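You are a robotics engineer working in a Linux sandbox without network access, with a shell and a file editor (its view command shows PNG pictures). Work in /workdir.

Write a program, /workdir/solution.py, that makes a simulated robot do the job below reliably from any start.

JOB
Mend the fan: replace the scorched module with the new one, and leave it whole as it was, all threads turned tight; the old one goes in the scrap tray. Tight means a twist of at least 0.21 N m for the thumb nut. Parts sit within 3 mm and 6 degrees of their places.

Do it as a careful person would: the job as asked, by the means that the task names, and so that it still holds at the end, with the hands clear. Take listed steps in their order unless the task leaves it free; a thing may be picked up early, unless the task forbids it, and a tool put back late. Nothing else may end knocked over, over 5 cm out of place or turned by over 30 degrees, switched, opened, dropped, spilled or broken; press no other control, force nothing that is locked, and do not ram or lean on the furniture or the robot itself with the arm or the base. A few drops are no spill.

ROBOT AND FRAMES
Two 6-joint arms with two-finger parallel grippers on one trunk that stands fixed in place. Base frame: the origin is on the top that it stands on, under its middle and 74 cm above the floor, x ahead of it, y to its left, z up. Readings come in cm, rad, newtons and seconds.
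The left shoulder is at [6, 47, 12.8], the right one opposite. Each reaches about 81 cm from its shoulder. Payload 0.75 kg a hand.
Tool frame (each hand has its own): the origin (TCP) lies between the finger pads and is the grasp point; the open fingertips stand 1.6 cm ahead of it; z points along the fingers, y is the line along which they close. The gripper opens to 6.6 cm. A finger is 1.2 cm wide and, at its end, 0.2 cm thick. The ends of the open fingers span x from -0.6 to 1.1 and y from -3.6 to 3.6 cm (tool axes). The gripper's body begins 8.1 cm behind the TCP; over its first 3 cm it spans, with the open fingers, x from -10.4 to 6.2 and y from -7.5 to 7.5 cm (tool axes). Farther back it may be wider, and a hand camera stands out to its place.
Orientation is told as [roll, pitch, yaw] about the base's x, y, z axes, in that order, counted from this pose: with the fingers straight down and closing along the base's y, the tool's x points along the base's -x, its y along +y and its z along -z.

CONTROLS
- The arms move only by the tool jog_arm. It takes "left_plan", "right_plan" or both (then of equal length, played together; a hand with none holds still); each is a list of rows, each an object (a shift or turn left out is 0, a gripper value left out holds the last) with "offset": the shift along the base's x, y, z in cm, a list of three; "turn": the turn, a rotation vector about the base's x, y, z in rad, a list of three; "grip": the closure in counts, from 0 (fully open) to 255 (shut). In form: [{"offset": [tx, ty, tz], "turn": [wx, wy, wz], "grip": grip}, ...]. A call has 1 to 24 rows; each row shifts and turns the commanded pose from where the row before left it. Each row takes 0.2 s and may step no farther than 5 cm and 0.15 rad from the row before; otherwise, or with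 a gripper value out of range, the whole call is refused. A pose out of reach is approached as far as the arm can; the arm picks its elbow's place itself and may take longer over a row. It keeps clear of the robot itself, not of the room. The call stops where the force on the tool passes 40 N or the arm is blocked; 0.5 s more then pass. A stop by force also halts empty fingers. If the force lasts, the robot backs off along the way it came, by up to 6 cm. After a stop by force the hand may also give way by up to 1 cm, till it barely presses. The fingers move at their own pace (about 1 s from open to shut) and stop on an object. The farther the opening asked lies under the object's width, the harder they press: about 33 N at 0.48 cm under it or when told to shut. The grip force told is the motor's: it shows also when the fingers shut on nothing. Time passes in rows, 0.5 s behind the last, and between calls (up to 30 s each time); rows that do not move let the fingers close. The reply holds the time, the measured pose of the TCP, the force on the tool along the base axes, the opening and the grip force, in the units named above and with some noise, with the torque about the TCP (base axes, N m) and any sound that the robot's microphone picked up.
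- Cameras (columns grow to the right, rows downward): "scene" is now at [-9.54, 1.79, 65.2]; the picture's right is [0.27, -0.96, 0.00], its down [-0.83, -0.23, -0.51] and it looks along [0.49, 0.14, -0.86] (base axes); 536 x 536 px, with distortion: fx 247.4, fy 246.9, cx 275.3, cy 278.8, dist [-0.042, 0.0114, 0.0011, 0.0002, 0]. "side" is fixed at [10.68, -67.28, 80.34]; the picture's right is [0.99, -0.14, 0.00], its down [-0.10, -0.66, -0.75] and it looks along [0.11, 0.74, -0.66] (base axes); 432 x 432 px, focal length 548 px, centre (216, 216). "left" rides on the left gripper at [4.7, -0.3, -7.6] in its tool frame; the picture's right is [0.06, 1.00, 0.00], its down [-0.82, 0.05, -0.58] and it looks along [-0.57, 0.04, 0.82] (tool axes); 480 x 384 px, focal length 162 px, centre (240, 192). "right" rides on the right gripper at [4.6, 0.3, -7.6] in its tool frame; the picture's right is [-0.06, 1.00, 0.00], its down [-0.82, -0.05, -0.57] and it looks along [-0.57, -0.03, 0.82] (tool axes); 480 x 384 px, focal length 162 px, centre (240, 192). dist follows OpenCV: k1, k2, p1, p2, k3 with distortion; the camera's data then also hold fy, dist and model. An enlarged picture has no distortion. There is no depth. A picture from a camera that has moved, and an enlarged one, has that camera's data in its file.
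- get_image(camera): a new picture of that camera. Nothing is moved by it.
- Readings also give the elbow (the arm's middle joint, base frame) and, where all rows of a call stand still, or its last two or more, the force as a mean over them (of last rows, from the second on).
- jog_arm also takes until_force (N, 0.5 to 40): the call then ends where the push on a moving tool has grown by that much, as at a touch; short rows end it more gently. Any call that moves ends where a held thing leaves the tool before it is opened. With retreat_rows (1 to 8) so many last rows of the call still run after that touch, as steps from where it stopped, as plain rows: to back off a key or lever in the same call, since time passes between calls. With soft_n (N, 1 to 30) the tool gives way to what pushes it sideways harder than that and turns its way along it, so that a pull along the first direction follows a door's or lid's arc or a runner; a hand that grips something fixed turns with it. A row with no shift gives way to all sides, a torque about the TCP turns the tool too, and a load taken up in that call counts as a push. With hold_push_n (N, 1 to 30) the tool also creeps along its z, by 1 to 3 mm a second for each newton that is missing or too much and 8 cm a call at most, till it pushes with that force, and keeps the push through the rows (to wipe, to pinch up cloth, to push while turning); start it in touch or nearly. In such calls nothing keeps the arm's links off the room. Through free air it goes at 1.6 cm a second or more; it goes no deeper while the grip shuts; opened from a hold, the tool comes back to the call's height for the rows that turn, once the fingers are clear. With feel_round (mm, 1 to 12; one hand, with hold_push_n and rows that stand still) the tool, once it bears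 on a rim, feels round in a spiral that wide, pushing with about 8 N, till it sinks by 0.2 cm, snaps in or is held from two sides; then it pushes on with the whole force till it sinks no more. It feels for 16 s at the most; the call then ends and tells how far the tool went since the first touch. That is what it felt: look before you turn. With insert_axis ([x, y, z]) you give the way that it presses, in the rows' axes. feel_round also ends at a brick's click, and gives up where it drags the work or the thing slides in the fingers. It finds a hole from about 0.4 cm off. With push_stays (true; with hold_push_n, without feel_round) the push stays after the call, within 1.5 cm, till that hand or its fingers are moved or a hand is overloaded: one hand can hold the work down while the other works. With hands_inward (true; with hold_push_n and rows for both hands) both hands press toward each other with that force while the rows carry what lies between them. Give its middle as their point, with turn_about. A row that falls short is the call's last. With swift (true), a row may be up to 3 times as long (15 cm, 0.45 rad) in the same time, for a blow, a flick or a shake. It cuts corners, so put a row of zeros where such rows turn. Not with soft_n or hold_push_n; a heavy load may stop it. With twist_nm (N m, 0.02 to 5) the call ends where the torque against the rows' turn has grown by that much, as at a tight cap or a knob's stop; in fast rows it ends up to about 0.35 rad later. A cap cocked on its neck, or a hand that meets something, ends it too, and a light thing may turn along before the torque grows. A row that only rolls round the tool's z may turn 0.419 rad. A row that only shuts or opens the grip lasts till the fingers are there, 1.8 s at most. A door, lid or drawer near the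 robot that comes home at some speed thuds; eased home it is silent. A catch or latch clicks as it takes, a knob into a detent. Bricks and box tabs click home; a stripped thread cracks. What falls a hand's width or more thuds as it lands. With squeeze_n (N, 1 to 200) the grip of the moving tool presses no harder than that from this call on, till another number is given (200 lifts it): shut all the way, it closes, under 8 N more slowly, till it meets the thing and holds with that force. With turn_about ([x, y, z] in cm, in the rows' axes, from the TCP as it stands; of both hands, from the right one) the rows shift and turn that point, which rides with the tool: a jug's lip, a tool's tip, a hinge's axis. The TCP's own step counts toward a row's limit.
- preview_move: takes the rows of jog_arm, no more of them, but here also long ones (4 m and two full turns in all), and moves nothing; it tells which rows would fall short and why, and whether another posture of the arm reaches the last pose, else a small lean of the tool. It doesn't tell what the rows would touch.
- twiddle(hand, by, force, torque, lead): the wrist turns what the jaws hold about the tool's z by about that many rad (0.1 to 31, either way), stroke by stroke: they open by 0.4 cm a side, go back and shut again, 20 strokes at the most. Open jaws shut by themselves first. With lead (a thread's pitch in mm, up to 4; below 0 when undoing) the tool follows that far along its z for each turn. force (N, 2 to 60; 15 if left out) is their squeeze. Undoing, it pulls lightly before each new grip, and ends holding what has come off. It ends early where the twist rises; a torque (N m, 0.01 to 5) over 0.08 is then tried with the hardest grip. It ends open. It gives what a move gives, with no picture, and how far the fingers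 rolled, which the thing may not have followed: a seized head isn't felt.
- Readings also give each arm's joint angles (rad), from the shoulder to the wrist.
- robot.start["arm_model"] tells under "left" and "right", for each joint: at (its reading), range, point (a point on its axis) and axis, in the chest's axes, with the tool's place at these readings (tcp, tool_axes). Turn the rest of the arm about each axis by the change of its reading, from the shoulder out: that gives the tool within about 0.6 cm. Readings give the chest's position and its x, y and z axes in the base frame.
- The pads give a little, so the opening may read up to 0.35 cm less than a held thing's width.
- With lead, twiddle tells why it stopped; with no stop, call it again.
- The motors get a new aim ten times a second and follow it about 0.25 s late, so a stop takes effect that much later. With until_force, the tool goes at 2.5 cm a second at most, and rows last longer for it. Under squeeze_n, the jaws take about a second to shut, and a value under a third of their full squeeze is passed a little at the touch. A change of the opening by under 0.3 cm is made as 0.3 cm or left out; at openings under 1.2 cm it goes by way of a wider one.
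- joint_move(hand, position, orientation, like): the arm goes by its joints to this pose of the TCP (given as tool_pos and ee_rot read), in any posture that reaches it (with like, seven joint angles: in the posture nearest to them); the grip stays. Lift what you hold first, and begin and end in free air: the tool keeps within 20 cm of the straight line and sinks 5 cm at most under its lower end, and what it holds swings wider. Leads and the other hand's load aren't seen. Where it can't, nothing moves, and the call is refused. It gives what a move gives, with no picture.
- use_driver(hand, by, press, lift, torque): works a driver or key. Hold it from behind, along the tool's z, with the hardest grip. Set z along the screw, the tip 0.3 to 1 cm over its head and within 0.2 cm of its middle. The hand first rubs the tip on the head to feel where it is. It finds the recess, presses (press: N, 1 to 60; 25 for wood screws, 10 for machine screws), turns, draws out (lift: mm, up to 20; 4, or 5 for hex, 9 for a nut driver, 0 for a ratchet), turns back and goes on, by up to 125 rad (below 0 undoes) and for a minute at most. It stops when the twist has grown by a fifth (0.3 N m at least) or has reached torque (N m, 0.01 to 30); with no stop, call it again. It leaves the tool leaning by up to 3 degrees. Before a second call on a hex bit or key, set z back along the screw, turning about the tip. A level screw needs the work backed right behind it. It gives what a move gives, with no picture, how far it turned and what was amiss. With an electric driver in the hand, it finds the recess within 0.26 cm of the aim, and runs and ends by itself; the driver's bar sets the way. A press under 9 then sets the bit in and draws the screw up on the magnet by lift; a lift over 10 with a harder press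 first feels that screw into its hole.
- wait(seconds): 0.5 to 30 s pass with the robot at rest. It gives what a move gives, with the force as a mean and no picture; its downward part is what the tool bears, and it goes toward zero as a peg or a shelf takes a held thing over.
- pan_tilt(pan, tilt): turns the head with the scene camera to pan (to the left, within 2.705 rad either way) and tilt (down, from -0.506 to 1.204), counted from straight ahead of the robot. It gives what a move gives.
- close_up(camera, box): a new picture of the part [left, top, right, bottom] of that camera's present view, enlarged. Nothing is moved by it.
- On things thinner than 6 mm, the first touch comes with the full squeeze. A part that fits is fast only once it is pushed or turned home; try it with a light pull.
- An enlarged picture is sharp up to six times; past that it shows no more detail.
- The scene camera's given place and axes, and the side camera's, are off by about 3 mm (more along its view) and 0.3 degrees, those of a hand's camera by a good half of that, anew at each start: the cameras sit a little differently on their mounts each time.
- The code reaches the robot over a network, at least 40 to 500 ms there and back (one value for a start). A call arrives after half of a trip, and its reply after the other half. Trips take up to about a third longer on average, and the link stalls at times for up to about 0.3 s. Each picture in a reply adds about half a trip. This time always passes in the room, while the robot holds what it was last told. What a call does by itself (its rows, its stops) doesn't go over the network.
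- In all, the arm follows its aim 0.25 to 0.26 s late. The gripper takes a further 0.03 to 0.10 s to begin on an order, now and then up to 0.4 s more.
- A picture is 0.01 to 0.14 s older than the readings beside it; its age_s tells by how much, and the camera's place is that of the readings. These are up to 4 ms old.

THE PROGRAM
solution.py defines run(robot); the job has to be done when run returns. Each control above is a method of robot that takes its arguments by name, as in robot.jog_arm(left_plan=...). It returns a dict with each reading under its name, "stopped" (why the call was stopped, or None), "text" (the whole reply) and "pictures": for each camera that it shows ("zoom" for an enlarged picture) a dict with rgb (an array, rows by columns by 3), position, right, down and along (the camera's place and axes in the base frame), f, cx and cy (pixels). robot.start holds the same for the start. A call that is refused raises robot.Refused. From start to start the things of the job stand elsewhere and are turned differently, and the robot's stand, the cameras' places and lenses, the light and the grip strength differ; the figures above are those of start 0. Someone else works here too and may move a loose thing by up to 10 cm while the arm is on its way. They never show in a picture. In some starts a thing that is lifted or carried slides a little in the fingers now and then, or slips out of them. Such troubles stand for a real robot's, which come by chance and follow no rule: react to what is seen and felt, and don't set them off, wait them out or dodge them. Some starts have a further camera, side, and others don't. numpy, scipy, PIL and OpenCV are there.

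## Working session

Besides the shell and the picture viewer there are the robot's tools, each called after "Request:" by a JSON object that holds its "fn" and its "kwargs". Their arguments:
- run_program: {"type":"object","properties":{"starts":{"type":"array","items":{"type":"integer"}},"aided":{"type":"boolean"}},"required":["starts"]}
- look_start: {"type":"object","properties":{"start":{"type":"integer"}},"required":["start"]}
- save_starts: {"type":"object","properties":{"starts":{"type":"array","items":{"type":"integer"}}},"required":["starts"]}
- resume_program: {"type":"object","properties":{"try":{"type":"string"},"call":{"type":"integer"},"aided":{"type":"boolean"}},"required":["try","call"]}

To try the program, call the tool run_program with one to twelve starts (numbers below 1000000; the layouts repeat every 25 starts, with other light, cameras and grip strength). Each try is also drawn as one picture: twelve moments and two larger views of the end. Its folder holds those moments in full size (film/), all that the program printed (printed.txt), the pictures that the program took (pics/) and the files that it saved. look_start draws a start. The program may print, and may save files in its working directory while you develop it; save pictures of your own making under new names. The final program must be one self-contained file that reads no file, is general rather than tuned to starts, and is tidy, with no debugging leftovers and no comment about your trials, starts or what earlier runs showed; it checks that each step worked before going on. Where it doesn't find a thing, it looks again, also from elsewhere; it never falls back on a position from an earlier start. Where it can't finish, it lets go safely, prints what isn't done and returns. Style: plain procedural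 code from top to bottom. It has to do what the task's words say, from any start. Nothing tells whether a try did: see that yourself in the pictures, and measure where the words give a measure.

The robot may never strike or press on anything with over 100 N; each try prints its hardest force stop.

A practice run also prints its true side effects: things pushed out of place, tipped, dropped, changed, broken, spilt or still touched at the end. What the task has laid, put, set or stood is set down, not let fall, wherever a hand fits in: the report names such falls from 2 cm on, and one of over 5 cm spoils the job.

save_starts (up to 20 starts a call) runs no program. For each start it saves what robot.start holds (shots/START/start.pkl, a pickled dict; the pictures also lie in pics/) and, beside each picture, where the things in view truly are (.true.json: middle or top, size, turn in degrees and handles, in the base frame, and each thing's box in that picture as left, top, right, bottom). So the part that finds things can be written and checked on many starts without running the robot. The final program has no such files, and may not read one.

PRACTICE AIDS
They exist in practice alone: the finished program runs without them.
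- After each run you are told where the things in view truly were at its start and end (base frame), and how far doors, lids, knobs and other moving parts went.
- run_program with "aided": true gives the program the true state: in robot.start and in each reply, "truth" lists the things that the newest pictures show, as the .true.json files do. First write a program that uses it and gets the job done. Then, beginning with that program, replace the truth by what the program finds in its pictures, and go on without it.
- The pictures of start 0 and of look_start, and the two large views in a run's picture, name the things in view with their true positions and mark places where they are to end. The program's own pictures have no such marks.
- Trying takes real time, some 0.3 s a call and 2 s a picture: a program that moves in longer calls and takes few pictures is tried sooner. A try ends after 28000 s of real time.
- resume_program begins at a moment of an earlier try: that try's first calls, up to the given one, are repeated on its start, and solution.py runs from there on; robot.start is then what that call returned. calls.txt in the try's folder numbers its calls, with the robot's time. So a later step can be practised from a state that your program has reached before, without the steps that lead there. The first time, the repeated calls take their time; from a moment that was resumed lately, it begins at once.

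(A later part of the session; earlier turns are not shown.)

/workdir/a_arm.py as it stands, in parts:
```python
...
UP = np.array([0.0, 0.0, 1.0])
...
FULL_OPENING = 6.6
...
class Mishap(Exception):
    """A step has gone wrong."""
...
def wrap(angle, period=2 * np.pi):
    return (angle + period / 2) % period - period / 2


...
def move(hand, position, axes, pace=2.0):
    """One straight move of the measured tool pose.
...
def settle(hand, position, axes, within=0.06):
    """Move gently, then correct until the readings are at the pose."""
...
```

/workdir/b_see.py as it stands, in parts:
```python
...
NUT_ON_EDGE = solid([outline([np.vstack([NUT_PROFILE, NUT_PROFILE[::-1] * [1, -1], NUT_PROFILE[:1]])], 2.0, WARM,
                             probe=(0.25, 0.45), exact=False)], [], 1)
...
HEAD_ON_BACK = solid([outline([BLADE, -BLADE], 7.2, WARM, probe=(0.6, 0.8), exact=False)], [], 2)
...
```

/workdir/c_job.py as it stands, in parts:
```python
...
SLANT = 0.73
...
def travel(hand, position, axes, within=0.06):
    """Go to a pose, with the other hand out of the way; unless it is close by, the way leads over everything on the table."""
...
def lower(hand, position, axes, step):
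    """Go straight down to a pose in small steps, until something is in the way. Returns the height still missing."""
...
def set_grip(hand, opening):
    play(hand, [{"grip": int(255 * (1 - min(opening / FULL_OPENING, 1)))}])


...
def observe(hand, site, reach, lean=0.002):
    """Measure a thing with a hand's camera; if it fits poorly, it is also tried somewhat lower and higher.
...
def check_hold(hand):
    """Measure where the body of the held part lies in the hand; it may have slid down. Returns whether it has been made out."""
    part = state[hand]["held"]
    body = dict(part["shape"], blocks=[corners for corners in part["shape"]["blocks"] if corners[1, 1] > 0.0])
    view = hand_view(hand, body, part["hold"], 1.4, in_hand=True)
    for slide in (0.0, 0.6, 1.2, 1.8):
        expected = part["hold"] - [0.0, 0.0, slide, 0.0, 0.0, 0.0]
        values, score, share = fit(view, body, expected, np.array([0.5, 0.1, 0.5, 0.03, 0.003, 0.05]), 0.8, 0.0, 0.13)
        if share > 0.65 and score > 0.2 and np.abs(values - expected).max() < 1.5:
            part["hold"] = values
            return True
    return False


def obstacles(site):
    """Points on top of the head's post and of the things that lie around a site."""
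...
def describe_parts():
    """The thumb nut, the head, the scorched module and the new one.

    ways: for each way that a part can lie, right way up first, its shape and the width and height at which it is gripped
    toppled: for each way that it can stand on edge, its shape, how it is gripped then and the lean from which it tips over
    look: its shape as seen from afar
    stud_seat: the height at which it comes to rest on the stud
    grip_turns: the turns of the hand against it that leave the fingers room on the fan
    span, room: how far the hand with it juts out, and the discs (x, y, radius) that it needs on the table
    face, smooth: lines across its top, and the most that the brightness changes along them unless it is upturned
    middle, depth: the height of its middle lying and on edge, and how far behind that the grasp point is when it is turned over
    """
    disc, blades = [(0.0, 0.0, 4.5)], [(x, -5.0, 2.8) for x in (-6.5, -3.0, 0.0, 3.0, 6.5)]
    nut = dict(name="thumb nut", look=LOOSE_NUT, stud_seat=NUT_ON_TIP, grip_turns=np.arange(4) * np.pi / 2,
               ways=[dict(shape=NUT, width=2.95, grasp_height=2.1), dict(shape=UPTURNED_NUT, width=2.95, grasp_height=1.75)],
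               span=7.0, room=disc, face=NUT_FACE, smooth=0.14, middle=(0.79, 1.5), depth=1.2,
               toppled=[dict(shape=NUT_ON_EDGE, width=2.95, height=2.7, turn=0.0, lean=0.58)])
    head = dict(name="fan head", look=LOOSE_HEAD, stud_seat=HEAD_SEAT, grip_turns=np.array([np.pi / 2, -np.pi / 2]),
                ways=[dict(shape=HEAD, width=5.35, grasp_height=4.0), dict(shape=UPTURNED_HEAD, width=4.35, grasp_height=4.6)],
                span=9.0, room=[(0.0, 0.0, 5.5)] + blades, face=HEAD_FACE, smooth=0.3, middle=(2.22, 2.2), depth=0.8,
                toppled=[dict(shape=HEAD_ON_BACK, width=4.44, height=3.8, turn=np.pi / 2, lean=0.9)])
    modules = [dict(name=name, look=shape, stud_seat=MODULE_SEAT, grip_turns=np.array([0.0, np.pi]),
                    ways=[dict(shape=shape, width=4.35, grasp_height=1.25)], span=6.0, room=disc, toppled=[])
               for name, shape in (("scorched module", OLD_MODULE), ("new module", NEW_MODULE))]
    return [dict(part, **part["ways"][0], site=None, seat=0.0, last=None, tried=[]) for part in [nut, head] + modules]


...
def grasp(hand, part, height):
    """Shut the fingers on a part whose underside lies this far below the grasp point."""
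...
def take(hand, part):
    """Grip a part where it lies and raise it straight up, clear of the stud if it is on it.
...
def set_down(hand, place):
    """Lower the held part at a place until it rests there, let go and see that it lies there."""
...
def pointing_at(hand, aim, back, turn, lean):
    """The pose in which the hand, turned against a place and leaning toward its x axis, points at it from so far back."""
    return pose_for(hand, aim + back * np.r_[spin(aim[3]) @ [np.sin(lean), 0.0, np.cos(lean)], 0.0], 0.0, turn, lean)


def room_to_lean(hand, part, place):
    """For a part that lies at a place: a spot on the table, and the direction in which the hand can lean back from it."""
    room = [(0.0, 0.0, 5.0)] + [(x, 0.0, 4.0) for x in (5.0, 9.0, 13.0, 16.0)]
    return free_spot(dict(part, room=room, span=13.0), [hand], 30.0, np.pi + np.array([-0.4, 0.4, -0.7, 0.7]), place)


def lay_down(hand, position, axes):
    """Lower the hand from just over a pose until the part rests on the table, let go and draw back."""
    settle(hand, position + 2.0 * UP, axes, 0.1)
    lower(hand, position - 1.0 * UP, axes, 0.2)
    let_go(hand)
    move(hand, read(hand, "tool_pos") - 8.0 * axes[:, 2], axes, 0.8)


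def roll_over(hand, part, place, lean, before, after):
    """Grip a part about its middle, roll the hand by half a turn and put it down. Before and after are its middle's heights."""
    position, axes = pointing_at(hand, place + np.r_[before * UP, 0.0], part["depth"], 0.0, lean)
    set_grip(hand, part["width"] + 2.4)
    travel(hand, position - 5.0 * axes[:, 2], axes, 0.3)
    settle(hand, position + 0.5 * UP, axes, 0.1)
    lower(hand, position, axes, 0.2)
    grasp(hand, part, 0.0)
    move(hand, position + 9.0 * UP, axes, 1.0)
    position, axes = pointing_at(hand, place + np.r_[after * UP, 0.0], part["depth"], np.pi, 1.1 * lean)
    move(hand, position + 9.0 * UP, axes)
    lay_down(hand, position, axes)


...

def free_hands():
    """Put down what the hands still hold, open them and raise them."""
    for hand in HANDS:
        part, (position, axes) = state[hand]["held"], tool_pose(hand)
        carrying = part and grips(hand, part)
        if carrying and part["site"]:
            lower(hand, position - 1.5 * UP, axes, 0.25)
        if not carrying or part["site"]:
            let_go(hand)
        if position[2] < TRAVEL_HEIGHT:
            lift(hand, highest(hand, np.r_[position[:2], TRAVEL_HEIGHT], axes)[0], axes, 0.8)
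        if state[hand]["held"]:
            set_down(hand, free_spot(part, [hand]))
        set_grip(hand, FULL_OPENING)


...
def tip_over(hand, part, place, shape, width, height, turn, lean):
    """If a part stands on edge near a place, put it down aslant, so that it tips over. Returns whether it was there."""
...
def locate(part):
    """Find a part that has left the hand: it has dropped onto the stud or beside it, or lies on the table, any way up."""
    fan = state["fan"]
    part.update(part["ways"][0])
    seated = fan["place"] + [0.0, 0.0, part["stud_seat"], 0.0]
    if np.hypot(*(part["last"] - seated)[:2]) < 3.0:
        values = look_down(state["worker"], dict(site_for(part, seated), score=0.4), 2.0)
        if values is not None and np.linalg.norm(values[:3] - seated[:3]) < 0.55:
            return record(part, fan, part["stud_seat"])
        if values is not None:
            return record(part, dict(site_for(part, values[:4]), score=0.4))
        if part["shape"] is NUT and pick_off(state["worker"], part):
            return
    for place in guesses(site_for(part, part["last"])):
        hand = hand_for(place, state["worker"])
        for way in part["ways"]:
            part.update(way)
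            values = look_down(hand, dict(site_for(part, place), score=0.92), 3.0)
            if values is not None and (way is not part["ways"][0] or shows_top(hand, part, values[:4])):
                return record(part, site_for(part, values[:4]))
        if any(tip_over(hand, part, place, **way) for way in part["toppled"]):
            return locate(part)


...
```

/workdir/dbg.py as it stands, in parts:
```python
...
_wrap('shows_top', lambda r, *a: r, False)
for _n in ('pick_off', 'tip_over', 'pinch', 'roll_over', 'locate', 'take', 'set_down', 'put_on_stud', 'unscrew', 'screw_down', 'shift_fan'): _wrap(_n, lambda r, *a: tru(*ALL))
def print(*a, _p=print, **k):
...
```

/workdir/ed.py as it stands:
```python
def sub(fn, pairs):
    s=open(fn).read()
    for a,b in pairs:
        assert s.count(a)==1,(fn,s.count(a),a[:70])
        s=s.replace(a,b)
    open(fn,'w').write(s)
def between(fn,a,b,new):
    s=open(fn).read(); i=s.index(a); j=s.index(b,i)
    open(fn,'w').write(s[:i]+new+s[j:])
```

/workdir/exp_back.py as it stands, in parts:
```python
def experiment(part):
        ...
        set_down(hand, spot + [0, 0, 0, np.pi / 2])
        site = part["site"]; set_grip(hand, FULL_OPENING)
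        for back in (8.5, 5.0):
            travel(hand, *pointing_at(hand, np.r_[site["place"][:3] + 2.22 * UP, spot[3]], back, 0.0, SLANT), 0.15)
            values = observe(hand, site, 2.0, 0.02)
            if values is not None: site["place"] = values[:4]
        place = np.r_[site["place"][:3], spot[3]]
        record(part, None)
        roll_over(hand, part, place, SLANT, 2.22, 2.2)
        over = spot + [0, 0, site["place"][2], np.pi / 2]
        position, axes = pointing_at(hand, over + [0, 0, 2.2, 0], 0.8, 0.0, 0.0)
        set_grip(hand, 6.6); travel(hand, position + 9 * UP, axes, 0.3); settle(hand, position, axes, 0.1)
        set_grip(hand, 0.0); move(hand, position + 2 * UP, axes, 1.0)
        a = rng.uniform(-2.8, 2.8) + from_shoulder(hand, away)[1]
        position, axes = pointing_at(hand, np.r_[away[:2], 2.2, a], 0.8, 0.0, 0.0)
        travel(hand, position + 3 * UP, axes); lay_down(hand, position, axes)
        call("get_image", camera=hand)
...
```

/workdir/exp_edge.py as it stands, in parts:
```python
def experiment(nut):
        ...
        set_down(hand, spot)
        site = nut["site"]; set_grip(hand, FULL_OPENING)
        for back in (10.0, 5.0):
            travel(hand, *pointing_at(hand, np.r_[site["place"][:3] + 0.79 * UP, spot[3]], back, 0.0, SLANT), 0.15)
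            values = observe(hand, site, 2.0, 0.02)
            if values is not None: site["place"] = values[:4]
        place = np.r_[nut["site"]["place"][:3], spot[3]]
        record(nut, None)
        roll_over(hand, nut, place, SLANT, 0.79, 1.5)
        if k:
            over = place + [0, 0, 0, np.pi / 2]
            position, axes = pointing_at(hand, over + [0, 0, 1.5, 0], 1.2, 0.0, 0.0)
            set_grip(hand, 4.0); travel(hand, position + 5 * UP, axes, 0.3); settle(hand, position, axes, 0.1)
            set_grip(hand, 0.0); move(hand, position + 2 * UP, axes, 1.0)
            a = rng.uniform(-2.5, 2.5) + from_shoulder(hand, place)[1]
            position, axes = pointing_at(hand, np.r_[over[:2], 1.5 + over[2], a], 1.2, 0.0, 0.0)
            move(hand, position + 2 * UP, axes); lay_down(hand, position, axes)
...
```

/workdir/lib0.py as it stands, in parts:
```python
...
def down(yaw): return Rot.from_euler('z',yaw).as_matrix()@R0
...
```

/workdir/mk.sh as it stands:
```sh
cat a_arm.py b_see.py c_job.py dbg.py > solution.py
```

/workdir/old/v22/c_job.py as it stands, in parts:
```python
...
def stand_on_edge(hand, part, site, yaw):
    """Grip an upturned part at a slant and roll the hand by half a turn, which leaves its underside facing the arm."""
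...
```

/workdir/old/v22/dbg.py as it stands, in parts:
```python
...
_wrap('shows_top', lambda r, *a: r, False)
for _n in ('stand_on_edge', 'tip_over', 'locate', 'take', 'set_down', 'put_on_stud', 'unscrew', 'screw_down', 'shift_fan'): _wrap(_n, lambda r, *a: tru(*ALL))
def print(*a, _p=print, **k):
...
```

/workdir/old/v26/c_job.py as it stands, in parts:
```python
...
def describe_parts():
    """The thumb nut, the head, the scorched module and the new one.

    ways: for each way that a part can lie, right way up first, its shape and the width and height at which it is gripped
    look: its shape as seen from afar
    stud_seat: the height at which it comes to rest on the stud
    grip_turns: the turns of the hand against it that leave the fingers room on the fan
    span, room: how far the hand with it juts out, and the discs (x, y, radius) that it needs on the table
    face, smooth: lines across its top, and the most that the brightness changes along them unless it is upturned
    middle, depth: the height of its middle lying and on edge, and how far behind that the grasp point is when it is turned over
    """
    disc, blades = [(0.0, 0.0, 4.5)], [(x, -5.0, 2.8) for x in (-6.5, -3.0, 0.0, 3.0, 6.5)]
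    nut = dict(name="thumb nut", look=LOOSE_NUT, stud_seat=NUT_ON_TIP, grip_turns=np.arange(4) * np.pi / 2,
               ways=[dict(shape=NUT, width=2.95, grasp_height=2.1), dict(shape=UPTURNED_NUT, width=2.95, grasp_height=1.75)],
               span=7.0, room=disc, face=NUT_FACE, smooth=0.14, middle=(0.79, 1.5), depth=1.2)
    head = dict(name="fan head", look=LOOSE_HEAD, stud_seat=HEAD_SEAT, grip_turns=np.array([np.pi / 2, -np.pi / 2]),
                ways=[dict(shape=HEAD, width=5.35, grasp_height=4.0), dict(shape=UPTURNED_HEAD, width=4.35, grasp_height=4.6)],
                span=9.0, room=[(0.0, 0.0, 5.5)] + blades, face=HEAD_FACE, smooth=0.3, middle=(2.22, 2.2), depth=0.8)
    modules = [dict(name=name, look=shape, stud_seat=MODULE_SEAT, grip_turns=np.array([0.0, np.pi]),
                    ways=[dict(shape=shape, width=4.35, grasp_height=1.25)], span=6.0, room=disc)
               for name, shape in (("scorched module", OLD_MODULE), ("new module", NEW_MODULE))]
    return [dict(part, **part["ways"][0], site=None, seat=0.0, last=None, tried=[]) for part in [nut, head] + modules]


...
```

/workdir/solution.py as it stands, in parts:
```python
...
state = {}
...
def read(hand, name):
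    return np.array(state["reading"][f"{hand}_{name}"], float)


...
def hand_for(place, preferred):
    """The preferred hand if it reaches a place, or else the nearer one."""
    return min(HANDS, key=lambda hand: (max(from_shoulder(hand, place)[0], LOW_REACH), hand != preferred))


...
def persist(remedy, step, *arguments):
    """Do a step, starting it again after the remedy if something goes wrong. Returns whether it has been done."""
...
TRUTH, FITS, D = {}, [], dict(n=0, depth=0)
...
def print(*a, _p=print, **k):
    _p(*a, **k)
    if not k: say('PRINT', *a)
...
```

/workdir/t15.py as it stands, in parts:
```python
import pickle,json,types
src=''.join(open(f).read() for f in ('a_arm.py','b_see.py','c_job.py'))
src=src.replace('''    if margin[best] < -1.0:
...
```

Request:
{"fn": "run_program", "kwargs": {"starts": [1230,1231,1236,1238,1243,1249], "aided": true}}

```text
start 1230: the program ran to its end; ended at 1358 s after 839 calls; force stops 0; side effects: none; picture: runs/054_start1230/film.png
truly, at the start (base frame, cm): stove fan foot middle [18.0, 7.6, 6.1], turned -136.0 degrees; new module middle [5.6, 8.8, 1.7], turned -150.0 degrees; stove fan head middle [16.8, 8.9, 9.0], turned -136.0 degrees; thumb nut middle [18.0, 7.6, 12.0], turned -136.0 degrees; scrap top [11.7, 27.8, 0.4], turned -163.0 degrees; left curio cabinet left door middle [43.6, -69.8, 26.0], turned to 0.0 degrees (shut 0.0, open 100.0); tower knob middle [41.6, 54.0, 1.2], turned -135.0 degrees; green swivel arm middle [42.1, 35.0, 1.2], turned -45.0 degrees; blue swivel arm middle [48.4, 41.4, 1.2], turned -45.0 degrees; dog biscuit middle [46.6, 58.1, 0.8], turned -135.0 degrees; scrap tray middle [11.7, 27.8, 1.1], turned -163.0 degrees
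truly, at the end (base frame, cm): stove fan foot middle [18.0, 7.8, 6.1], turned -136.0 degrees; new module middle [5.6, 8.8, 1.7], turned -150.0 degrees; stove fan head middle [31.8, 49.1, 2.2], turned -109.0 degrees; thumb nut middle [-2.8, 19.8, 0.8], turned -19.0 degrees; scorched module middle [17.9, 7.8, 6.5], turned -136.0 degrees; scrap top [11.7, 27.8, 0.4], turned -163.0 degrees; tower knob middle [41.6, 54.0, 1.2], turned -135.0 degrees; green swivel arm middle [42.3, 35.1, 1.2], turned -47.0 degrees; blue swivel arm middle [48.4, 41.4, 1.2], turned -45.0 degrees; dog biscuit middle [46.6, 58.1, 0.8], turned -135.0 degrees; left curio cabinet left door middle [43.6, -69.8, 26.0], turned to 0.0 degrees (shut 0.0, open 100.0); scrap tray middle [11.7, 27.8, 1.1], turned -163.0 degrees; treat tower board middle [64.0, 56.2, 6.4], turned -135.0 degrees
truly, parts that move: left curio cabinet left door turns from 0 (shut) to 100 (open) degrees: 0 at the start, 0 to 0 on the way, 0 at the end
back 0 call 353 [28.2, 55.0, 4.0] tilt 90 a 0.55 OK [33.8, 48.4, 2.2] 0 297
back 1 call 763 [30.5, 26.6, 4.0] tilt 90 a -0.27 OK [31.8, 49.1, 2.2] 0 76

start 1231: the program ran to its end; ended at 2539 s after 1871 calls; force stops 0; side effects: none; picture: runs/054_start1231/film.png
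truly, at the start (base frame, cm): stove fan foot middle [28.4, 11.3, 6.1], turned -118.0 degrees; new module middle [14.3, 11.0, 1.7], turned -147.0 degrees; stove fan head middle [26.9, 12.1, 9.0], turned -118.0 degrees; thumb nut middle [28.4, 11.3, 12.0], turned -118.0 degrees; scorched module middle [28.4, 11.3, 6.5], turned -118.0 degrees; scrap top [29.9, 35.4, 0.4], turned -106.0 degrees; scrap tray middle [29.9, 35.4, 1.1], turned -106.0 degrees; green swivel arm middle [49.1, 42.1, 1.2], turned -45.0 degrees; left curio cabinet left door middle [50.7, -62.7, 26.0], turned to 0.0 degrees (shut 0.0, open 100.0); blue swivel arm middle [55.5, 48.4, 1.2], turned -45.0 degrees; tower knob middle [48.7, 61.0, 1.2], turned -135.0 degrees; dog biscuit middle [53.7, 65.1, 0.8], turned -135.0 degrees; module rest middle [14.3, 11.0, 0.7], turned -147.0 degrees
truly, at the end (base frame, cm): stove fan foot middle [28.6, 11.5, 6.1], turned -115.0 degrees; new module middle [14.3, 11.0, 1.7], turned -147.0 degrees; stove fan head middle [34.6, 47.1, 4.5], turned 103.0 degrees; thumb nut middle [7.6, 22.9, 0.8], turned 4.0 degrees; scorched module middle [28.6, 11.5, 6.5], turned -115.0 degrees; scrap top [29.8, 35.1, 0.4], turned -108.0 degrees; scrap tray middle [29.8, 35.1, 1.1], turned -108.0 degrees; green swivel arm middle [49.1, 42.1, 1.2], turned -45.0 degrees; tower knob middle [48.7, 61.0, 1.2], turned -135.0 degrees; blue swivel arm middle [55.5, 48.4, 1.2], turned -45.0 degrees; dog biscuit middle [53.7, 65.1, 0.8], turned -135.0 degrees; left curio cabinet left door middle [50.7, -62.7, 26.0], turned to 0.0 degrees (shut 0.0, open 100.0); treat tower board middle [71.1, 63.3, 6.4], turned -135.0 degrees
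truly, parts that move: left curio cabinet left door turns from 0 (shut) to 100 (open) degrees: 0 at the start, 0 to 0 on the way, 0 at the end
Trouble: stopped in row 9 (left hand): the held thing left the tool; the commanded pose is now the measured one
Trouble: the fan head is not to be seen
Trouble: the fan head is no longer where it stood
Trouble: the fan head is not to be seen
Trouble: the fan head is no longer where it stood
Trouble: the fan head is not to be seen
Trouble: the fan head is not to be seen
Trouble: the hand does not come into line with the fan head
back 0 call 360 [28.9, 53.7, 4.0] tilt 90 a 1.17 FAIL [34.6, 47.1, 4.5] 90 1511

start 1236: the program ran to its end; ended at 1175 s after 800 calls; force stops 0; side effects: none; picture: runs/054_start1236/film.png
truly, at the start (base frame, cm): stove fan foot middle [10.9, 28.7, 6.1], turned 174.0 degrees; new module middle [1.2, 17.2, 1.7], turned -155.0 degrees; stove fan head middle [11.1, 30.4, 9.0], turned 174.0 degrees; thumb nut middle [10.9, 28.7, 12.0], turned 174.0 degrees; scrap top [29.6, 17.4, 0.4], turned 169.0 degrees; model car middle [55.5, -52.7, 32.7], turned 155.0 degrees; left curio cabinet left door middle [50.7, -62.7, 26.0], turned to 0.0 degrees (shut 0.0, open 100.0); green swivel arm middle [49.1, 42.1, 1.2], turned -45.0 degrees; blue swivel arm middle [55.5, 48.4, 1.2], turned -45.0 degrees; model truck middle [55.5, -52.7, 56.4], turned -65.0 degrees; tower knob middle [48.7, 61.0, 1.2], turned -135.0 degrees; scrap tray middle [29.6, 17.4, 1.1], turned 169.0 degrees; left cabinet fifth shelf left car hood middle [58.2, -58.4, 56.1], turned to -0.0 degrees (shut 0.0, open 55.0); dog biscuit middle [53.7, 65.1, 0.8], turned -135.0 degrees
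truly, at the end (base frame, cm): stove fan foot middle [11.0, 28.9, 6.1], turned 176.0 degrees; new module middle [1.2, 17.2, 1.7], turned -155.0 degrees; stove fan head middle [36.0, 57.5, 2.2], turned -96.0 degrees; thumb nut middle [30.9, 42.0, 0.8], turned 36.0 degrees; scorched module middle [11.1, 28.9, 6.5], turned 176.0 degrees; scrap top [29.6, 17.4, 0.4], turned 169.0 degrees; tower knob middle [48.7, 61.0, 1.2], turned -135.0 degrees; green swivel arm middle [49.1, 42.1, 1.2], turned -45.0 degrees; dog biscuit middle [53.7, 65.1, 0.8], turned -135.0 degrees; blue swivel arm middle [55.5, 48.4, 1.2], turned -45.0 degrees; model car middle [55.5, -52.7, 32.7], turned 155.0 degrees; left curio cabinet left door middle [50.7, -62.7, 26.0], turned to 0.0 degrees (shut 0.0, open 100.0); model truck middle [55.5, -52.7, 56.4], turned -65.0 degrees; treat tower board middle [71.1, 63.3, 6.4], turned -135.0 degrees; left cabinet fifth shelf left car hood middle [58.2, -58.4, 56.1], turned to -0.0 degrees (shut 0.0, open 55.0); scrap tray middle [29.6, 17.4, 1.1], turned 169.0 degrees
truly, parts that move: left curio cabinet left door turns from 0 (shut) to 100 (open) degrees: 0 at the start, 0 to 0 on the way, 0 at the end; left cabinet fifth shelf left car hood turns from 0 (shut) to 55 (open) degrees: -0 at the start, -0 to -0 on the way, -0 at the end
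back 0 call 377 [28.8, 55.3, 4.0] tilt 90 a -1.73 OK [35.2, 34.0, 2.3] 2 75
back 1 call 573 [27.7, 55.0, 4.0] tilt 90 a 0.54 OK [36.0, 57.5, 2.2] 0 227

start 1238: the program ran to its end; ended at 1683 s after 1096 calls; force stops 0; side effects: none; picture: runs/054_start1238/film.png
truly, at the start (base frame, cm): stove fan foot middle [28.3, 15.4, 6.1], turned -117.0 degrees; new module middle [11.2, 7.4, 1.7], turned -117.0 degrees; stove fan head middle [26.7, 16.2, 9.0], turned -117.0 degrees; thumb nut middle [28.3, 15.4, 12.0], turned -117.0 degrees; scorched module middle [28.3, 15.4, 6.5], turned -117.0 degrees; scrap top [15.4, 27.3, 0.4], turned 92.0 degrees; left curio cabinet left door middle [50.7, -62.7, 26.0], turned to 0.0 degrees (shut 0.0, open 100.0); green swivel arm middle [49.1, 42.1, 1.2], turned -45.0 degrees; tower knob middle [48.7, 61.0, 1.2], turned -135.0 degrees; blue swivel arm middle [55.5, 48.4, 1.2], turned -45.0 degrees; scrap tray middle [15.4, 27.3, 1.1], turned 92.0 degrees; dog biscuit middle [53.7, 65.1, 0.8], turned -135.0 degrees; stove fan leaflet middle [33.3, -10.0, 13.3], turned -134.0 degrees
truly, at the end (base frame, cm): stove fan foot middle [28.4, 15.2, 6.1], turned -115.0 degrees; new module middle [11.2, 7.4, 1.7], turned -117.0 degrees; stove fan head middle [47.9, 17.9, 2.2], turned -148.0 degrees; thumb nut middle [37.8, 37.1, 0.8], turned 74.0 degrees; scorched module middle [28.3, 15.2, 6.5], turned -115.0 degrees; scrap top [15.4, 27.3, 0.4], turned 92.0 degrees; green swivel arm middle [49.1, 42.1, 1.2], turned -45.0 degrees; left curio cabinet left door middle [50.7, -62.7, 26.0], turned to 0.0 degrees (shut 0.0, open 100.0); stove fan leaflet middle [33.3, -10.0, 13.3], turned -134.0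 degrees; blue swivel arm middle [55.5, 48.4, 1.2], turned -45.0 degrees; scrap tray middle [15.4, 27.3, 1.1], turned 92.0 degrees; module rest middle [11.2, 7.4, 0.7], turned -117.0 degrees
truly, parts that move: left curio cabinet left door turns from 0 (shut) to 100 (open) degrees: 0 at the start, 0 to 0 on the way, 0 at the end
Trouble: something is in the way of the left hand
back 0 call 356 [0.3, 19.7, 4.0] tilt 90 a -4.47 OK [36.7, 57.2, 2.2] 0 326
back 1 call 809 [0.3, 19.9, 4.0] tilt 90 a 0.06 OK [47.9, 17.9, 2.2] 0 287

start 1243: the program ran to its end; ended at 1754 s after 1116 calls; force stops 0; side effects: none; picture: runs/054_start1243/film.png
truly, at the start (base frame, cm): stove fan foot middle [25.1, 9.1, 6.1], turned -132.0 degrees; new module middle [9.9, 9.2, 1.7], turned -130.0 degrees; stove fan head middle [23.8, 10.3, 9.0], turned -132.0 degrees; thumb nut middle [25.1, 9.1, 12.0], turned -132.0 degrees; scrap top [18.4, 23.9, 0.4], turned 130.0 degrees; left curio cabinet left door middle [50.7, -62.7, 26.0], turned to 0.0 degrees (shut 0.0, open 100.0); scrap tray middle [18.4, 23.9, 1.1], turned 130.0 degrees; stove fan leaflet middle [38.2, -6.1, 13.3], turned -134.0 degrees
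truly, at the end (base frame, cm): stove fan foot middle [24.8, 9.6, 6.1], turned -131.0 degrees; new module middle [9.9, 9.2, 1.7], turned -130.0 degrees; stove fan head middle [37.1, 35.6, 2.2], turned -154.0 degrees; thumb nut middle [28.8, 33.1, 0.8], turned 62.0 degrees; scorched module middle [24.9, 9.6, 6.5], turned -131.0 degrees; scrap top [18.4, 23.9, 0.4], turned 130.0 degrees; green swivel arm middle [49.1, 42.1, 1.2], turned -45.0 degrees; scrap tray middle [18.4, 23.9, 1.1], turned 130.0 degrees; blue swivel arm middle [55.5, 48.4, 1.2], turned -45.0 degrees; left curio cabinet left door middle [50.7, -62.7, 26.0], turned to 0.0 degrees (shut 0.0, open 100.0); tower knob middle [48.7, 61.0, 1.2], turned -135.0 degrees; dog biscuit middle [53.7, 65.1, 0.8], turned -135.0 degrees; stove fan leaflet middle [38.2, -6.1, 13.3], turned -134.0 degrees; module rest middle [9.9, 9.2, 0.7], turned -130.0 degrees
truly, parts that move: left curio cabinet left door turns from 0 (shut) to 100 (open) degrees: 0 at the start, 0 to 0 on the way, 0 at the end
back 0 call 355 [-2.4, 19.9, 4.0] tilt 90 a -3.01 OK [37.3, 35.9, 2.2] 0 96
Trouble: something is in the way of the left hand
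Trouble: something is in the way of the left hand
back 1 call 585 [-1.6, 20.1, 4.0] tilt 90 a -4.27 OK [37.1, 35.6, 2.2] 0 531

start 1249: the simulator could not run this start; take another
```

```bash
cd /workdir && for r in 054_start1238 054_start1243; do echo == $r; grep -nE 'PRINT|> tip_over|glimpse|> roll_over|< roll_over|< tip_over|< pinch|free_spot' runs/$r/trace.txt | sed -E 's/(foot|nut|new|sco)=\[[^]]*\]\/\S* ?//g' | cut -c1-170 | awk '$2+0>340' | head -70; done
```

```text
== 054_start1238
106: 387  534.1    > tip_over fan head
107: 388  534.1     < glimpse (array([-0.32, 20.05,  0.  ,  3.42]), np.float32(0.82358336)) 
108: 388  534.1    < tip_over head=[0.3, 19.7, 4.0]/-72.0T90 
116: 391  537.3    > tip_over fan head
117: 392  537.3     < glimpse (array([ 0.25, 18.9 ,  0.  ,  0.27]), np.float32(0.99999964)) 
118: 397  546.8     < free_spot [37.6  55.82  0.    2.71]
119: 404  562.6     < glimpse (array([ 0.5 , 18.27,  0.  ,  0.32]), np.float32(0.98215944)) 
123: 413  574.5     < pinch head=[0.8, 20.0, 5.9]/-70.0T90 
125: 435  611.2    < tip_over head=[35.3, 56.8, 2.2]/64.0T179 
135: 452  638.3  < free_spot [48.6  16.82  0.    2.13]
153: 513  731.2  > roll_over fan head
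157: 546  778.0  < roll_over head=[48.9, 16.8, 4.0]/-148.0T90 
158: 546  778.0  > roll_over fan head
162: 578  831.9  < roll_over head=[48.7, 17.4, 4.0]/34.0T90 
163: 578  831.9  > roll_over fan head
164: 584  847.8  PRINT Trouble: something is in the way of the left hand
176: 622  903.7    > tip_over fan head
177: 623  903.7     < glimpse (array([48.12, 17.22,  0.  , -0.85]), np.float32(0.9516346)) 
178: 629  914.8     < free_spot [37.6  55.82  0.    2.71]
179: 637  939.5     < glimpse (array([48.88, 17.72,  0.  , -0.8 ]), np.float32(0.98708624)) 
183: 649  954.0     < pinch head=[48.6, 17.9, 5.7]/45.0T90 
185: 669  989.1    < tip_over head=[36.7, 57.2, 2.2]/-115.0 
194: 682 1025.1  PRINT back 0 call 356 [0.3, 19.7, 4.0] tilt 90 a -4.47 OK [36.7, 57.2, 2.2] 0 326
195: 687 1031.3  < free_spot [36.1  44.82  0.    3.47]
196: 690 1033.2  < free_spot [-0.9  18.82  0.   -1.81]
214: 747 1120.4  > roll_over fan head
218: 779 1168.5  < roll_over head=[37.0, 44.7, 4.0]/113.0T90 
231: 834 1261.9    > tip_over fan head
232: 835 1261.9     < glimpse (array([51.5 , 54.37,  0.  , -2.42]), np.float32(0.67353576)) 
233: 835 1261.9    < tip_over head=[0.3, 19.9, 4.0]/-171.0T90 
241: 838 1265.8    > tip_over fan head
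242: 839 1265.8     < glimpse (array([40.83, 42.7 ,  0.  , -3.72]), np.float32(0.49544787)) 
243: 839 1265.8    < tip_over head=[0.3, 19.9, 4.0]/-171.0T90 
253: 851 1286.9    > tip_over fan head
254: 852 1286.9     < glimpse (array([-0.2 , 18.48,  0.  , -1.43]), np.float32(0.99999964)) 
255: 857 1296.3     < free_spot [37.6  55.82  0.    2.71]
256: 863 1313.1     < glimpse (array([-0.82, 18.23,  0.  , -1.43]), np.float32(0.9306052)) 
260: 873 1325.9     < pinch head=[0.5, 19.3, 5.9]/-170.0T90 
262: 896 1364.0    < tip_over head=[35.1, 57.3, 2.2]/62.0T179 
272: 913 1391.1  < free_spot [48.6  16.32  0.    2.12]
290: 977 1487.0  > roll_over fan head
294:1011 1533.4  < roll_over head=[49.1, 16.4, 4.0]/-148.0T90 
295:1011 1533.4  > roll_over fan head
299:1055 1598.3  < roll_over head=[48.6, 16.8, 4.0]/33.0T90 
300:1055 1598.3  > roll_over fan head
304:1084 1649.7  < roll_over head=[47.9, 17.9, 2.2]/-148.0 
311:1096 1682.1  PRINT back 1 call 809 [0.3, 19.9, 4.0] tilt 90 a 0.06 OK [47.9, 17.9, 2.2] 0 287
== 054_start1243
104: 382  546.9    > tip_over fan head
105: 383  546.9     < glimpse (array([55.65, 42.95,  0.  , -0.64]), np.float32(0.40555817)) 
106: 383  546.9    < tip_over head=[-2.4, 19.9, 4.0]/11.0T90 
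114: 386  550.7    > tip_over fan head
115: 387  550.7     < glimpse (array([46.75, 48.15,  0.  ,  0.72]), np.float32(0.33505344)) 
116: 387  550.7    < tip_over head=[-2.4, 19.9, 4.0]/11.0T90 
126: 400  573.6    > tip_over fan head
127: 401  573.6     < glimpse (array([-1.72, 21.12,  0.  , -1.45]), np.float32(0.9999996)) 
128: 406  583.0     < free_spot [39.05 33.06  0.    2.04]
129: 412  600.0     < glimpse (array([-2.1, 20.5,  0. , -1.4]), np.float32(0.9784437)) 
133: 423  613.9     < pinch head=[-2.4, 20.2, 5.9]/12.0T90 
135: 441  646.6    < tip_over head=[37.3, 35.9, 2.2]/-153.0 
144: 451  664.6  PRINT back 0 call 355 [-2.4, 19.9, 4.0] tilt 90 a -3.01 OK [37.3, 35.9, 2.2] 0 96
145: 456  670.6  < free_spot [37.55 56.06  0.    3.02]
146: 459  672.5  < free_spot [-0.95 20.56  0.   -1.83]
164: 509  754.3  > roll_over fan head
168: 543  804.6  < roll_over head=[37.3, 56.1, 4.0]/87.0T90 
181: 612  919.4    > tip_over fan head
182: 613  919.4     < glimpse (array([51.56, 55.98,  0.  ,  3.84]), np.float32(0.7586285)) 
183: 613  919.4    < tip_over head=[-1.6, 20.1, 4.0]/-62.0T90 
193: 627  944.2    > tip_over fan head
194: 628  944.2     < glimpse (array([20.62, 10.12,  0.  , -1.54]), np.float32(0.45553792)) 
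195: 628  944.2    < tip_over head=[-1.6, 20.1, 4.0]/-62.0T90 
203: 631  948.4    > tip_over fan head
204: 632  948.4     < glimpse (array([ 6.12, 13.62,  0.  ,  0.95]), np.float32(0.5823234)) 
205: 632  948.4    < tip_over head=[-1.6, 20.1, 4.0]/-62.0T90 
213: 635  952.5    > tip_over fan head
214: 636  952.5     < glimpse (array([-0.25, 20.32,  0.  ,  0.49]), np.float32(0.99843794)) 
215: 641  962.2     < free_spot [39.05 33.06  0.    2.04]
216: 646  976.6     < glimpse (array([-0.12, 20.32,  0.  ,  0.44]), np.float32(0.9304204)) 
220: 656  989.5     < pinch head=[-1.0, 20.4, 6.0]/-62.0T90 
222: 673 1020.6    < tip_over head=[37.1, 36.5, 2.2]/25.0T179 
232: 689 1045.0  < free_spot [37.05 56.56  0.    3.84]
250: 741 1129.5  > roll_over fan head
254: 771 1176.0  < roll_over head=[37.1, 56.7, 4.0]/-47.0T90 
255: 771 1176.0  > roll_over fan head
259: 800 1229.8  < roll_over head=[37.1, 56.6, 4.0]/133.0T90 
260: 800 1229.8  > roll_over fan head
261: 806 1250.0  PRINT Trouble: something is in the way of the left hand
274: 840 1294.4    > tip_over fan head
275: 841 1294.4     < glimpse (array([36.55, 57.62,  0.  ,  3.73]), np.float32(1.0000002)) 
276: 846 1302.3     < free_spot [39.05 33.06  0.    2.04]
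277: 851 1317.4     < glimpse (array([36.92, 57.12,  0.  ,  3.68]), np.float32(0.9858698)) 
281: 862 1330.8     < pinch head=[36.6, 57.7, 6.0]/123.0T90 
283: 886 1373.0    < tip_over head=[38.1, 37.1, 2.2]/23.0T179 
293: 906 1414.8  < free_spot [37.55 55.56  0.    3.01]
311: 964 1504.2  > roll_over fan head
315: 995 1553.5  < roll_over head=[37.6, 55.6, 4.0]/-95.0T90 
316: 995 1553.5  > roll_over fan head
320:1024 1605.9  < roll_over head=[37.6, 55.8, 4.0]/85.0T90 
321:1024 1605.9  > roll_over fan head
322:1028 1619.6  PRINT Trouble: something is in the way of the left hand
334:1064 1666.3    > tip_over fan head
335:1065 1666.3     < glimpse (array([36.79, 56.18,  0.  ,  0.43]), np.float32(0.9999996)) 
336:1070 1673.8     < free_spot [39.05 32.56  0.    2.03]
337:1075 1688.7     < glimpse (array([37.29, 55.68,  0.  ,  0.48]), np.float32(0.9835509)) 
341:1086 1702.6     < pinch head=[37.0, 56.2, 6.0]/119.0T90 
343:1106 1735.0    < tip_over head=[37.1, 35.6, 2.2]/-154.0 
352:1116 1753.3  PRINT back 1 call 585 [-1.6, 20.1, 4.0] tilt 90 a -4.27 OK [37.1, 35.6, 2.2] 0 531
```

```bash
cd /workdir && cat > /tmp/e8.py <<'EOF'
from ed import *
between('c_job.py', 'def roll_over(', 'def free_hands(', '''def stand_on_edge(hand, part, place):
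    """Grip a part aslant about its middle, roll the hand by half a turn and put it down."""
    before, after = (place + np.r_[height * UP, 0.0] for height in part["middle"])
    position, axes = pointing_at(hand, before, part["depth"], 0.0, SLANT)
    set_grip(hand, part["width"] + 2.4)
    travel(hand, position - 5.0 * axes[:, 2], axes, 0.3)
    settle(hand, position + 0.5 * UP, axes, 0.1)
    lower(hand, position, axes, 0.2)
    grasp(hand, part, 0.0)
    move(hand, position + 9.0 * UP, axes, 1.0)
    position, axes = pointing_at(hand, after, part["depth"], np.pi, 1.1 * SLANT)
    move(hand, position + 9.0 * UP, axes)
    lay_down(hand, position, axes)
    part["last"] = place


def turn_upright(hand, part):
    """Carry an upturned part to where the hand has room to lean and stand it on edge; then look for it and tip it over."""
    spot = room_to_lean(hand, part, part["site"]["place"])
    take(hand, part)
    set_down(hand, spot + [0.0, 0.0, 0.0, np.pi / 2])
    site = part["site"]
    part.update(part["ways"][0], site=None)
    set_grip(hand, FULL_OPENING)
    for back in (8.5, 5.0):
        travel(hand, *pointing_at(hand, np.r_[site["place"][:3] + part["middle"][0] * UP, spot[3]], back, 0.0, SLANT), 0.15)
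        values = observe(hand, site, 2.0, 0.02)
        if values is None:
            raise Mishap(f"the {part['name']} is not where it was put")
        site["place"] = values[:4]
    stand_on_edge(hand, part, np.r_[site["place"][:3], spot[3]])
    locate(part)


''')
sub('c_job.py', [
('''    toppled: for each way that it can stand on edge, its shape, how it is gripped then and the lean from which it tips over
''', '''    on_edge: its shape when it stands on edge, how it is gripped then and the lean from which it tips over
'''),
('toppled=[dict(shape=NUT_ON_EDGE, width=2.95, height=2.7, turn=0.0, lean=0.58)])', 'on_edge=dict(shape=NUT_ON_EDGE, width=2.95, height=2.7, turn=0.0, lean=0.58))'),
('toppled=[dict(shape=HEAD_ON_BACK, width=4.44, height=3.8, turn=np.pi / 2, lean=0.9)])', 'on_edge=dict(shape=HEAD_ON_BACK, width=4.44, height=3.8, turn=np.pi / 2, lean=0.9))'),
(', room=disc, toppled=[])', ', room=disc)'),
('''        if any(tip_over(hand, part, place, **way) for way in part["toppled"]):''', '''        if "on_edge" in part and tip_over(hand, part, place, **part["on_edge"]):'''),
('''        return False
    spot = room_to_lean(hand, part, place)
''', '''        return False
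    place[3] = part["last"][3] + wrap(place[3] - part["last"][3], 2 * np.pi / shape["folds"])
    spot = room_to_lean(hand, part, place)
'''),
])
sub('dbg.py', [("'roll_over'", "'stand_on_edge'")])
sub('exp_back.py', [("roll_over(hand, part, place, SLANT, 2.22, 2.2)", "stand_on_edge(hand, part, place)")])
sub('exp_edge.py', [("roll_over(hand, nut, place, SLANT, 0.79, 1.5)", "stand_on_edge(hand, nut, place)")])
EOF
PYTHONPATH=. python /tmp/e8.py; cat exp_flip.py
```

```text
NAMES = {'thumb nut': 'thumb nut', 'fan head': 'stove fan head'}
_bring = bring
def bring(part, goal):
    if part["name"] not in NAMES: raise KeyboardInterrupt
    _bring(part, goal)
    global HEAD
    keep = HEAD
    def flip():
        global HEAD
        if part["shape"] is not part["ways"][0]["shape"]: return
        HEAD = part["shape"]
        try: turn_upright(hand_for(part["site"]["place"], state["worker"]), part)
        finally: HEAD = keep
    def right():
        for _ in range(3):
            if part["shape"] is not part["ways"][0]["shape"]: turn_upright(hand_for(part["site"]["place"], state["worker"]), part)
    for step in (flip, right):
        n = D['n']
        ok = persist(recover, step)
        t = TRUTH[NAMES[part["name"]]]
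        print(part["name"], step.__name__, ok, t['centre'], t.get('tilt', 0), "upright" if part["shape"] is part["ways"][0]["shape"] else "upturned", n, D['n'] - n)
        if not ok: raise KeyboardInterrupt
_run2 = _run
def _run(robot):
    try: _run2(robot)
    except KeyboardInterrupt: pass
```

```bash
cd /workdir && cat > exp_flip.py <<'EOF'

NAMES = {'thumb nut': 'thumb nut', 'fan head': 'stove fan head'}
_bring = bring
FLIP = [False]
_pinch = pinch
def pinch(hand, part, place, height, turn):
    if FLIP[0] and part["name"] == "thumb nut": place = place + [0, 0, 0, np.pi]
    return _pinch(hand, part, place, height, turn)
def bring(part, goal):
    if part["name"] not in NAMES: raise KeyboardInterrupt
    _bring(part, goal)
    def flip():
        if part["shape"] is not part["ways"][0]["shape"]: return
        FLIP[0] = True
        try: turn_upright(hand_for(part["site"]["place"], state["worker"]), part)
        finally: FLIP[0] = False
    def right():
        for _ in range(3):
            if part["shape"] is not part["ways"][0]["shape"]: turn_upright(hand_for(part["site"]["place"], state["worker"]), part)
    for step in (flip, right):
        n = D['n']
        ok = persist(recover, step)
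        t = TRUTH[NAMES[part["name"]]]
        print(part["name"], step.__name__, ok, t['centre'], t.get('tilt', 0), "upright" if part["shape"] is part["ways"][0]["shape"] else "upturned", n, D['n'] - n)
        if not ok: raise KeyboardInterrupt
_run2 = _run
def _run(robot):
    try: _run2(robot)
    except KeyboardInterrupt: pass
EOF
sh mk.sh; cat exp_flip.py >> solution.py; python -c "import ast;ast.parse(open('solution.py').read())"
```

```text
(no output)
```

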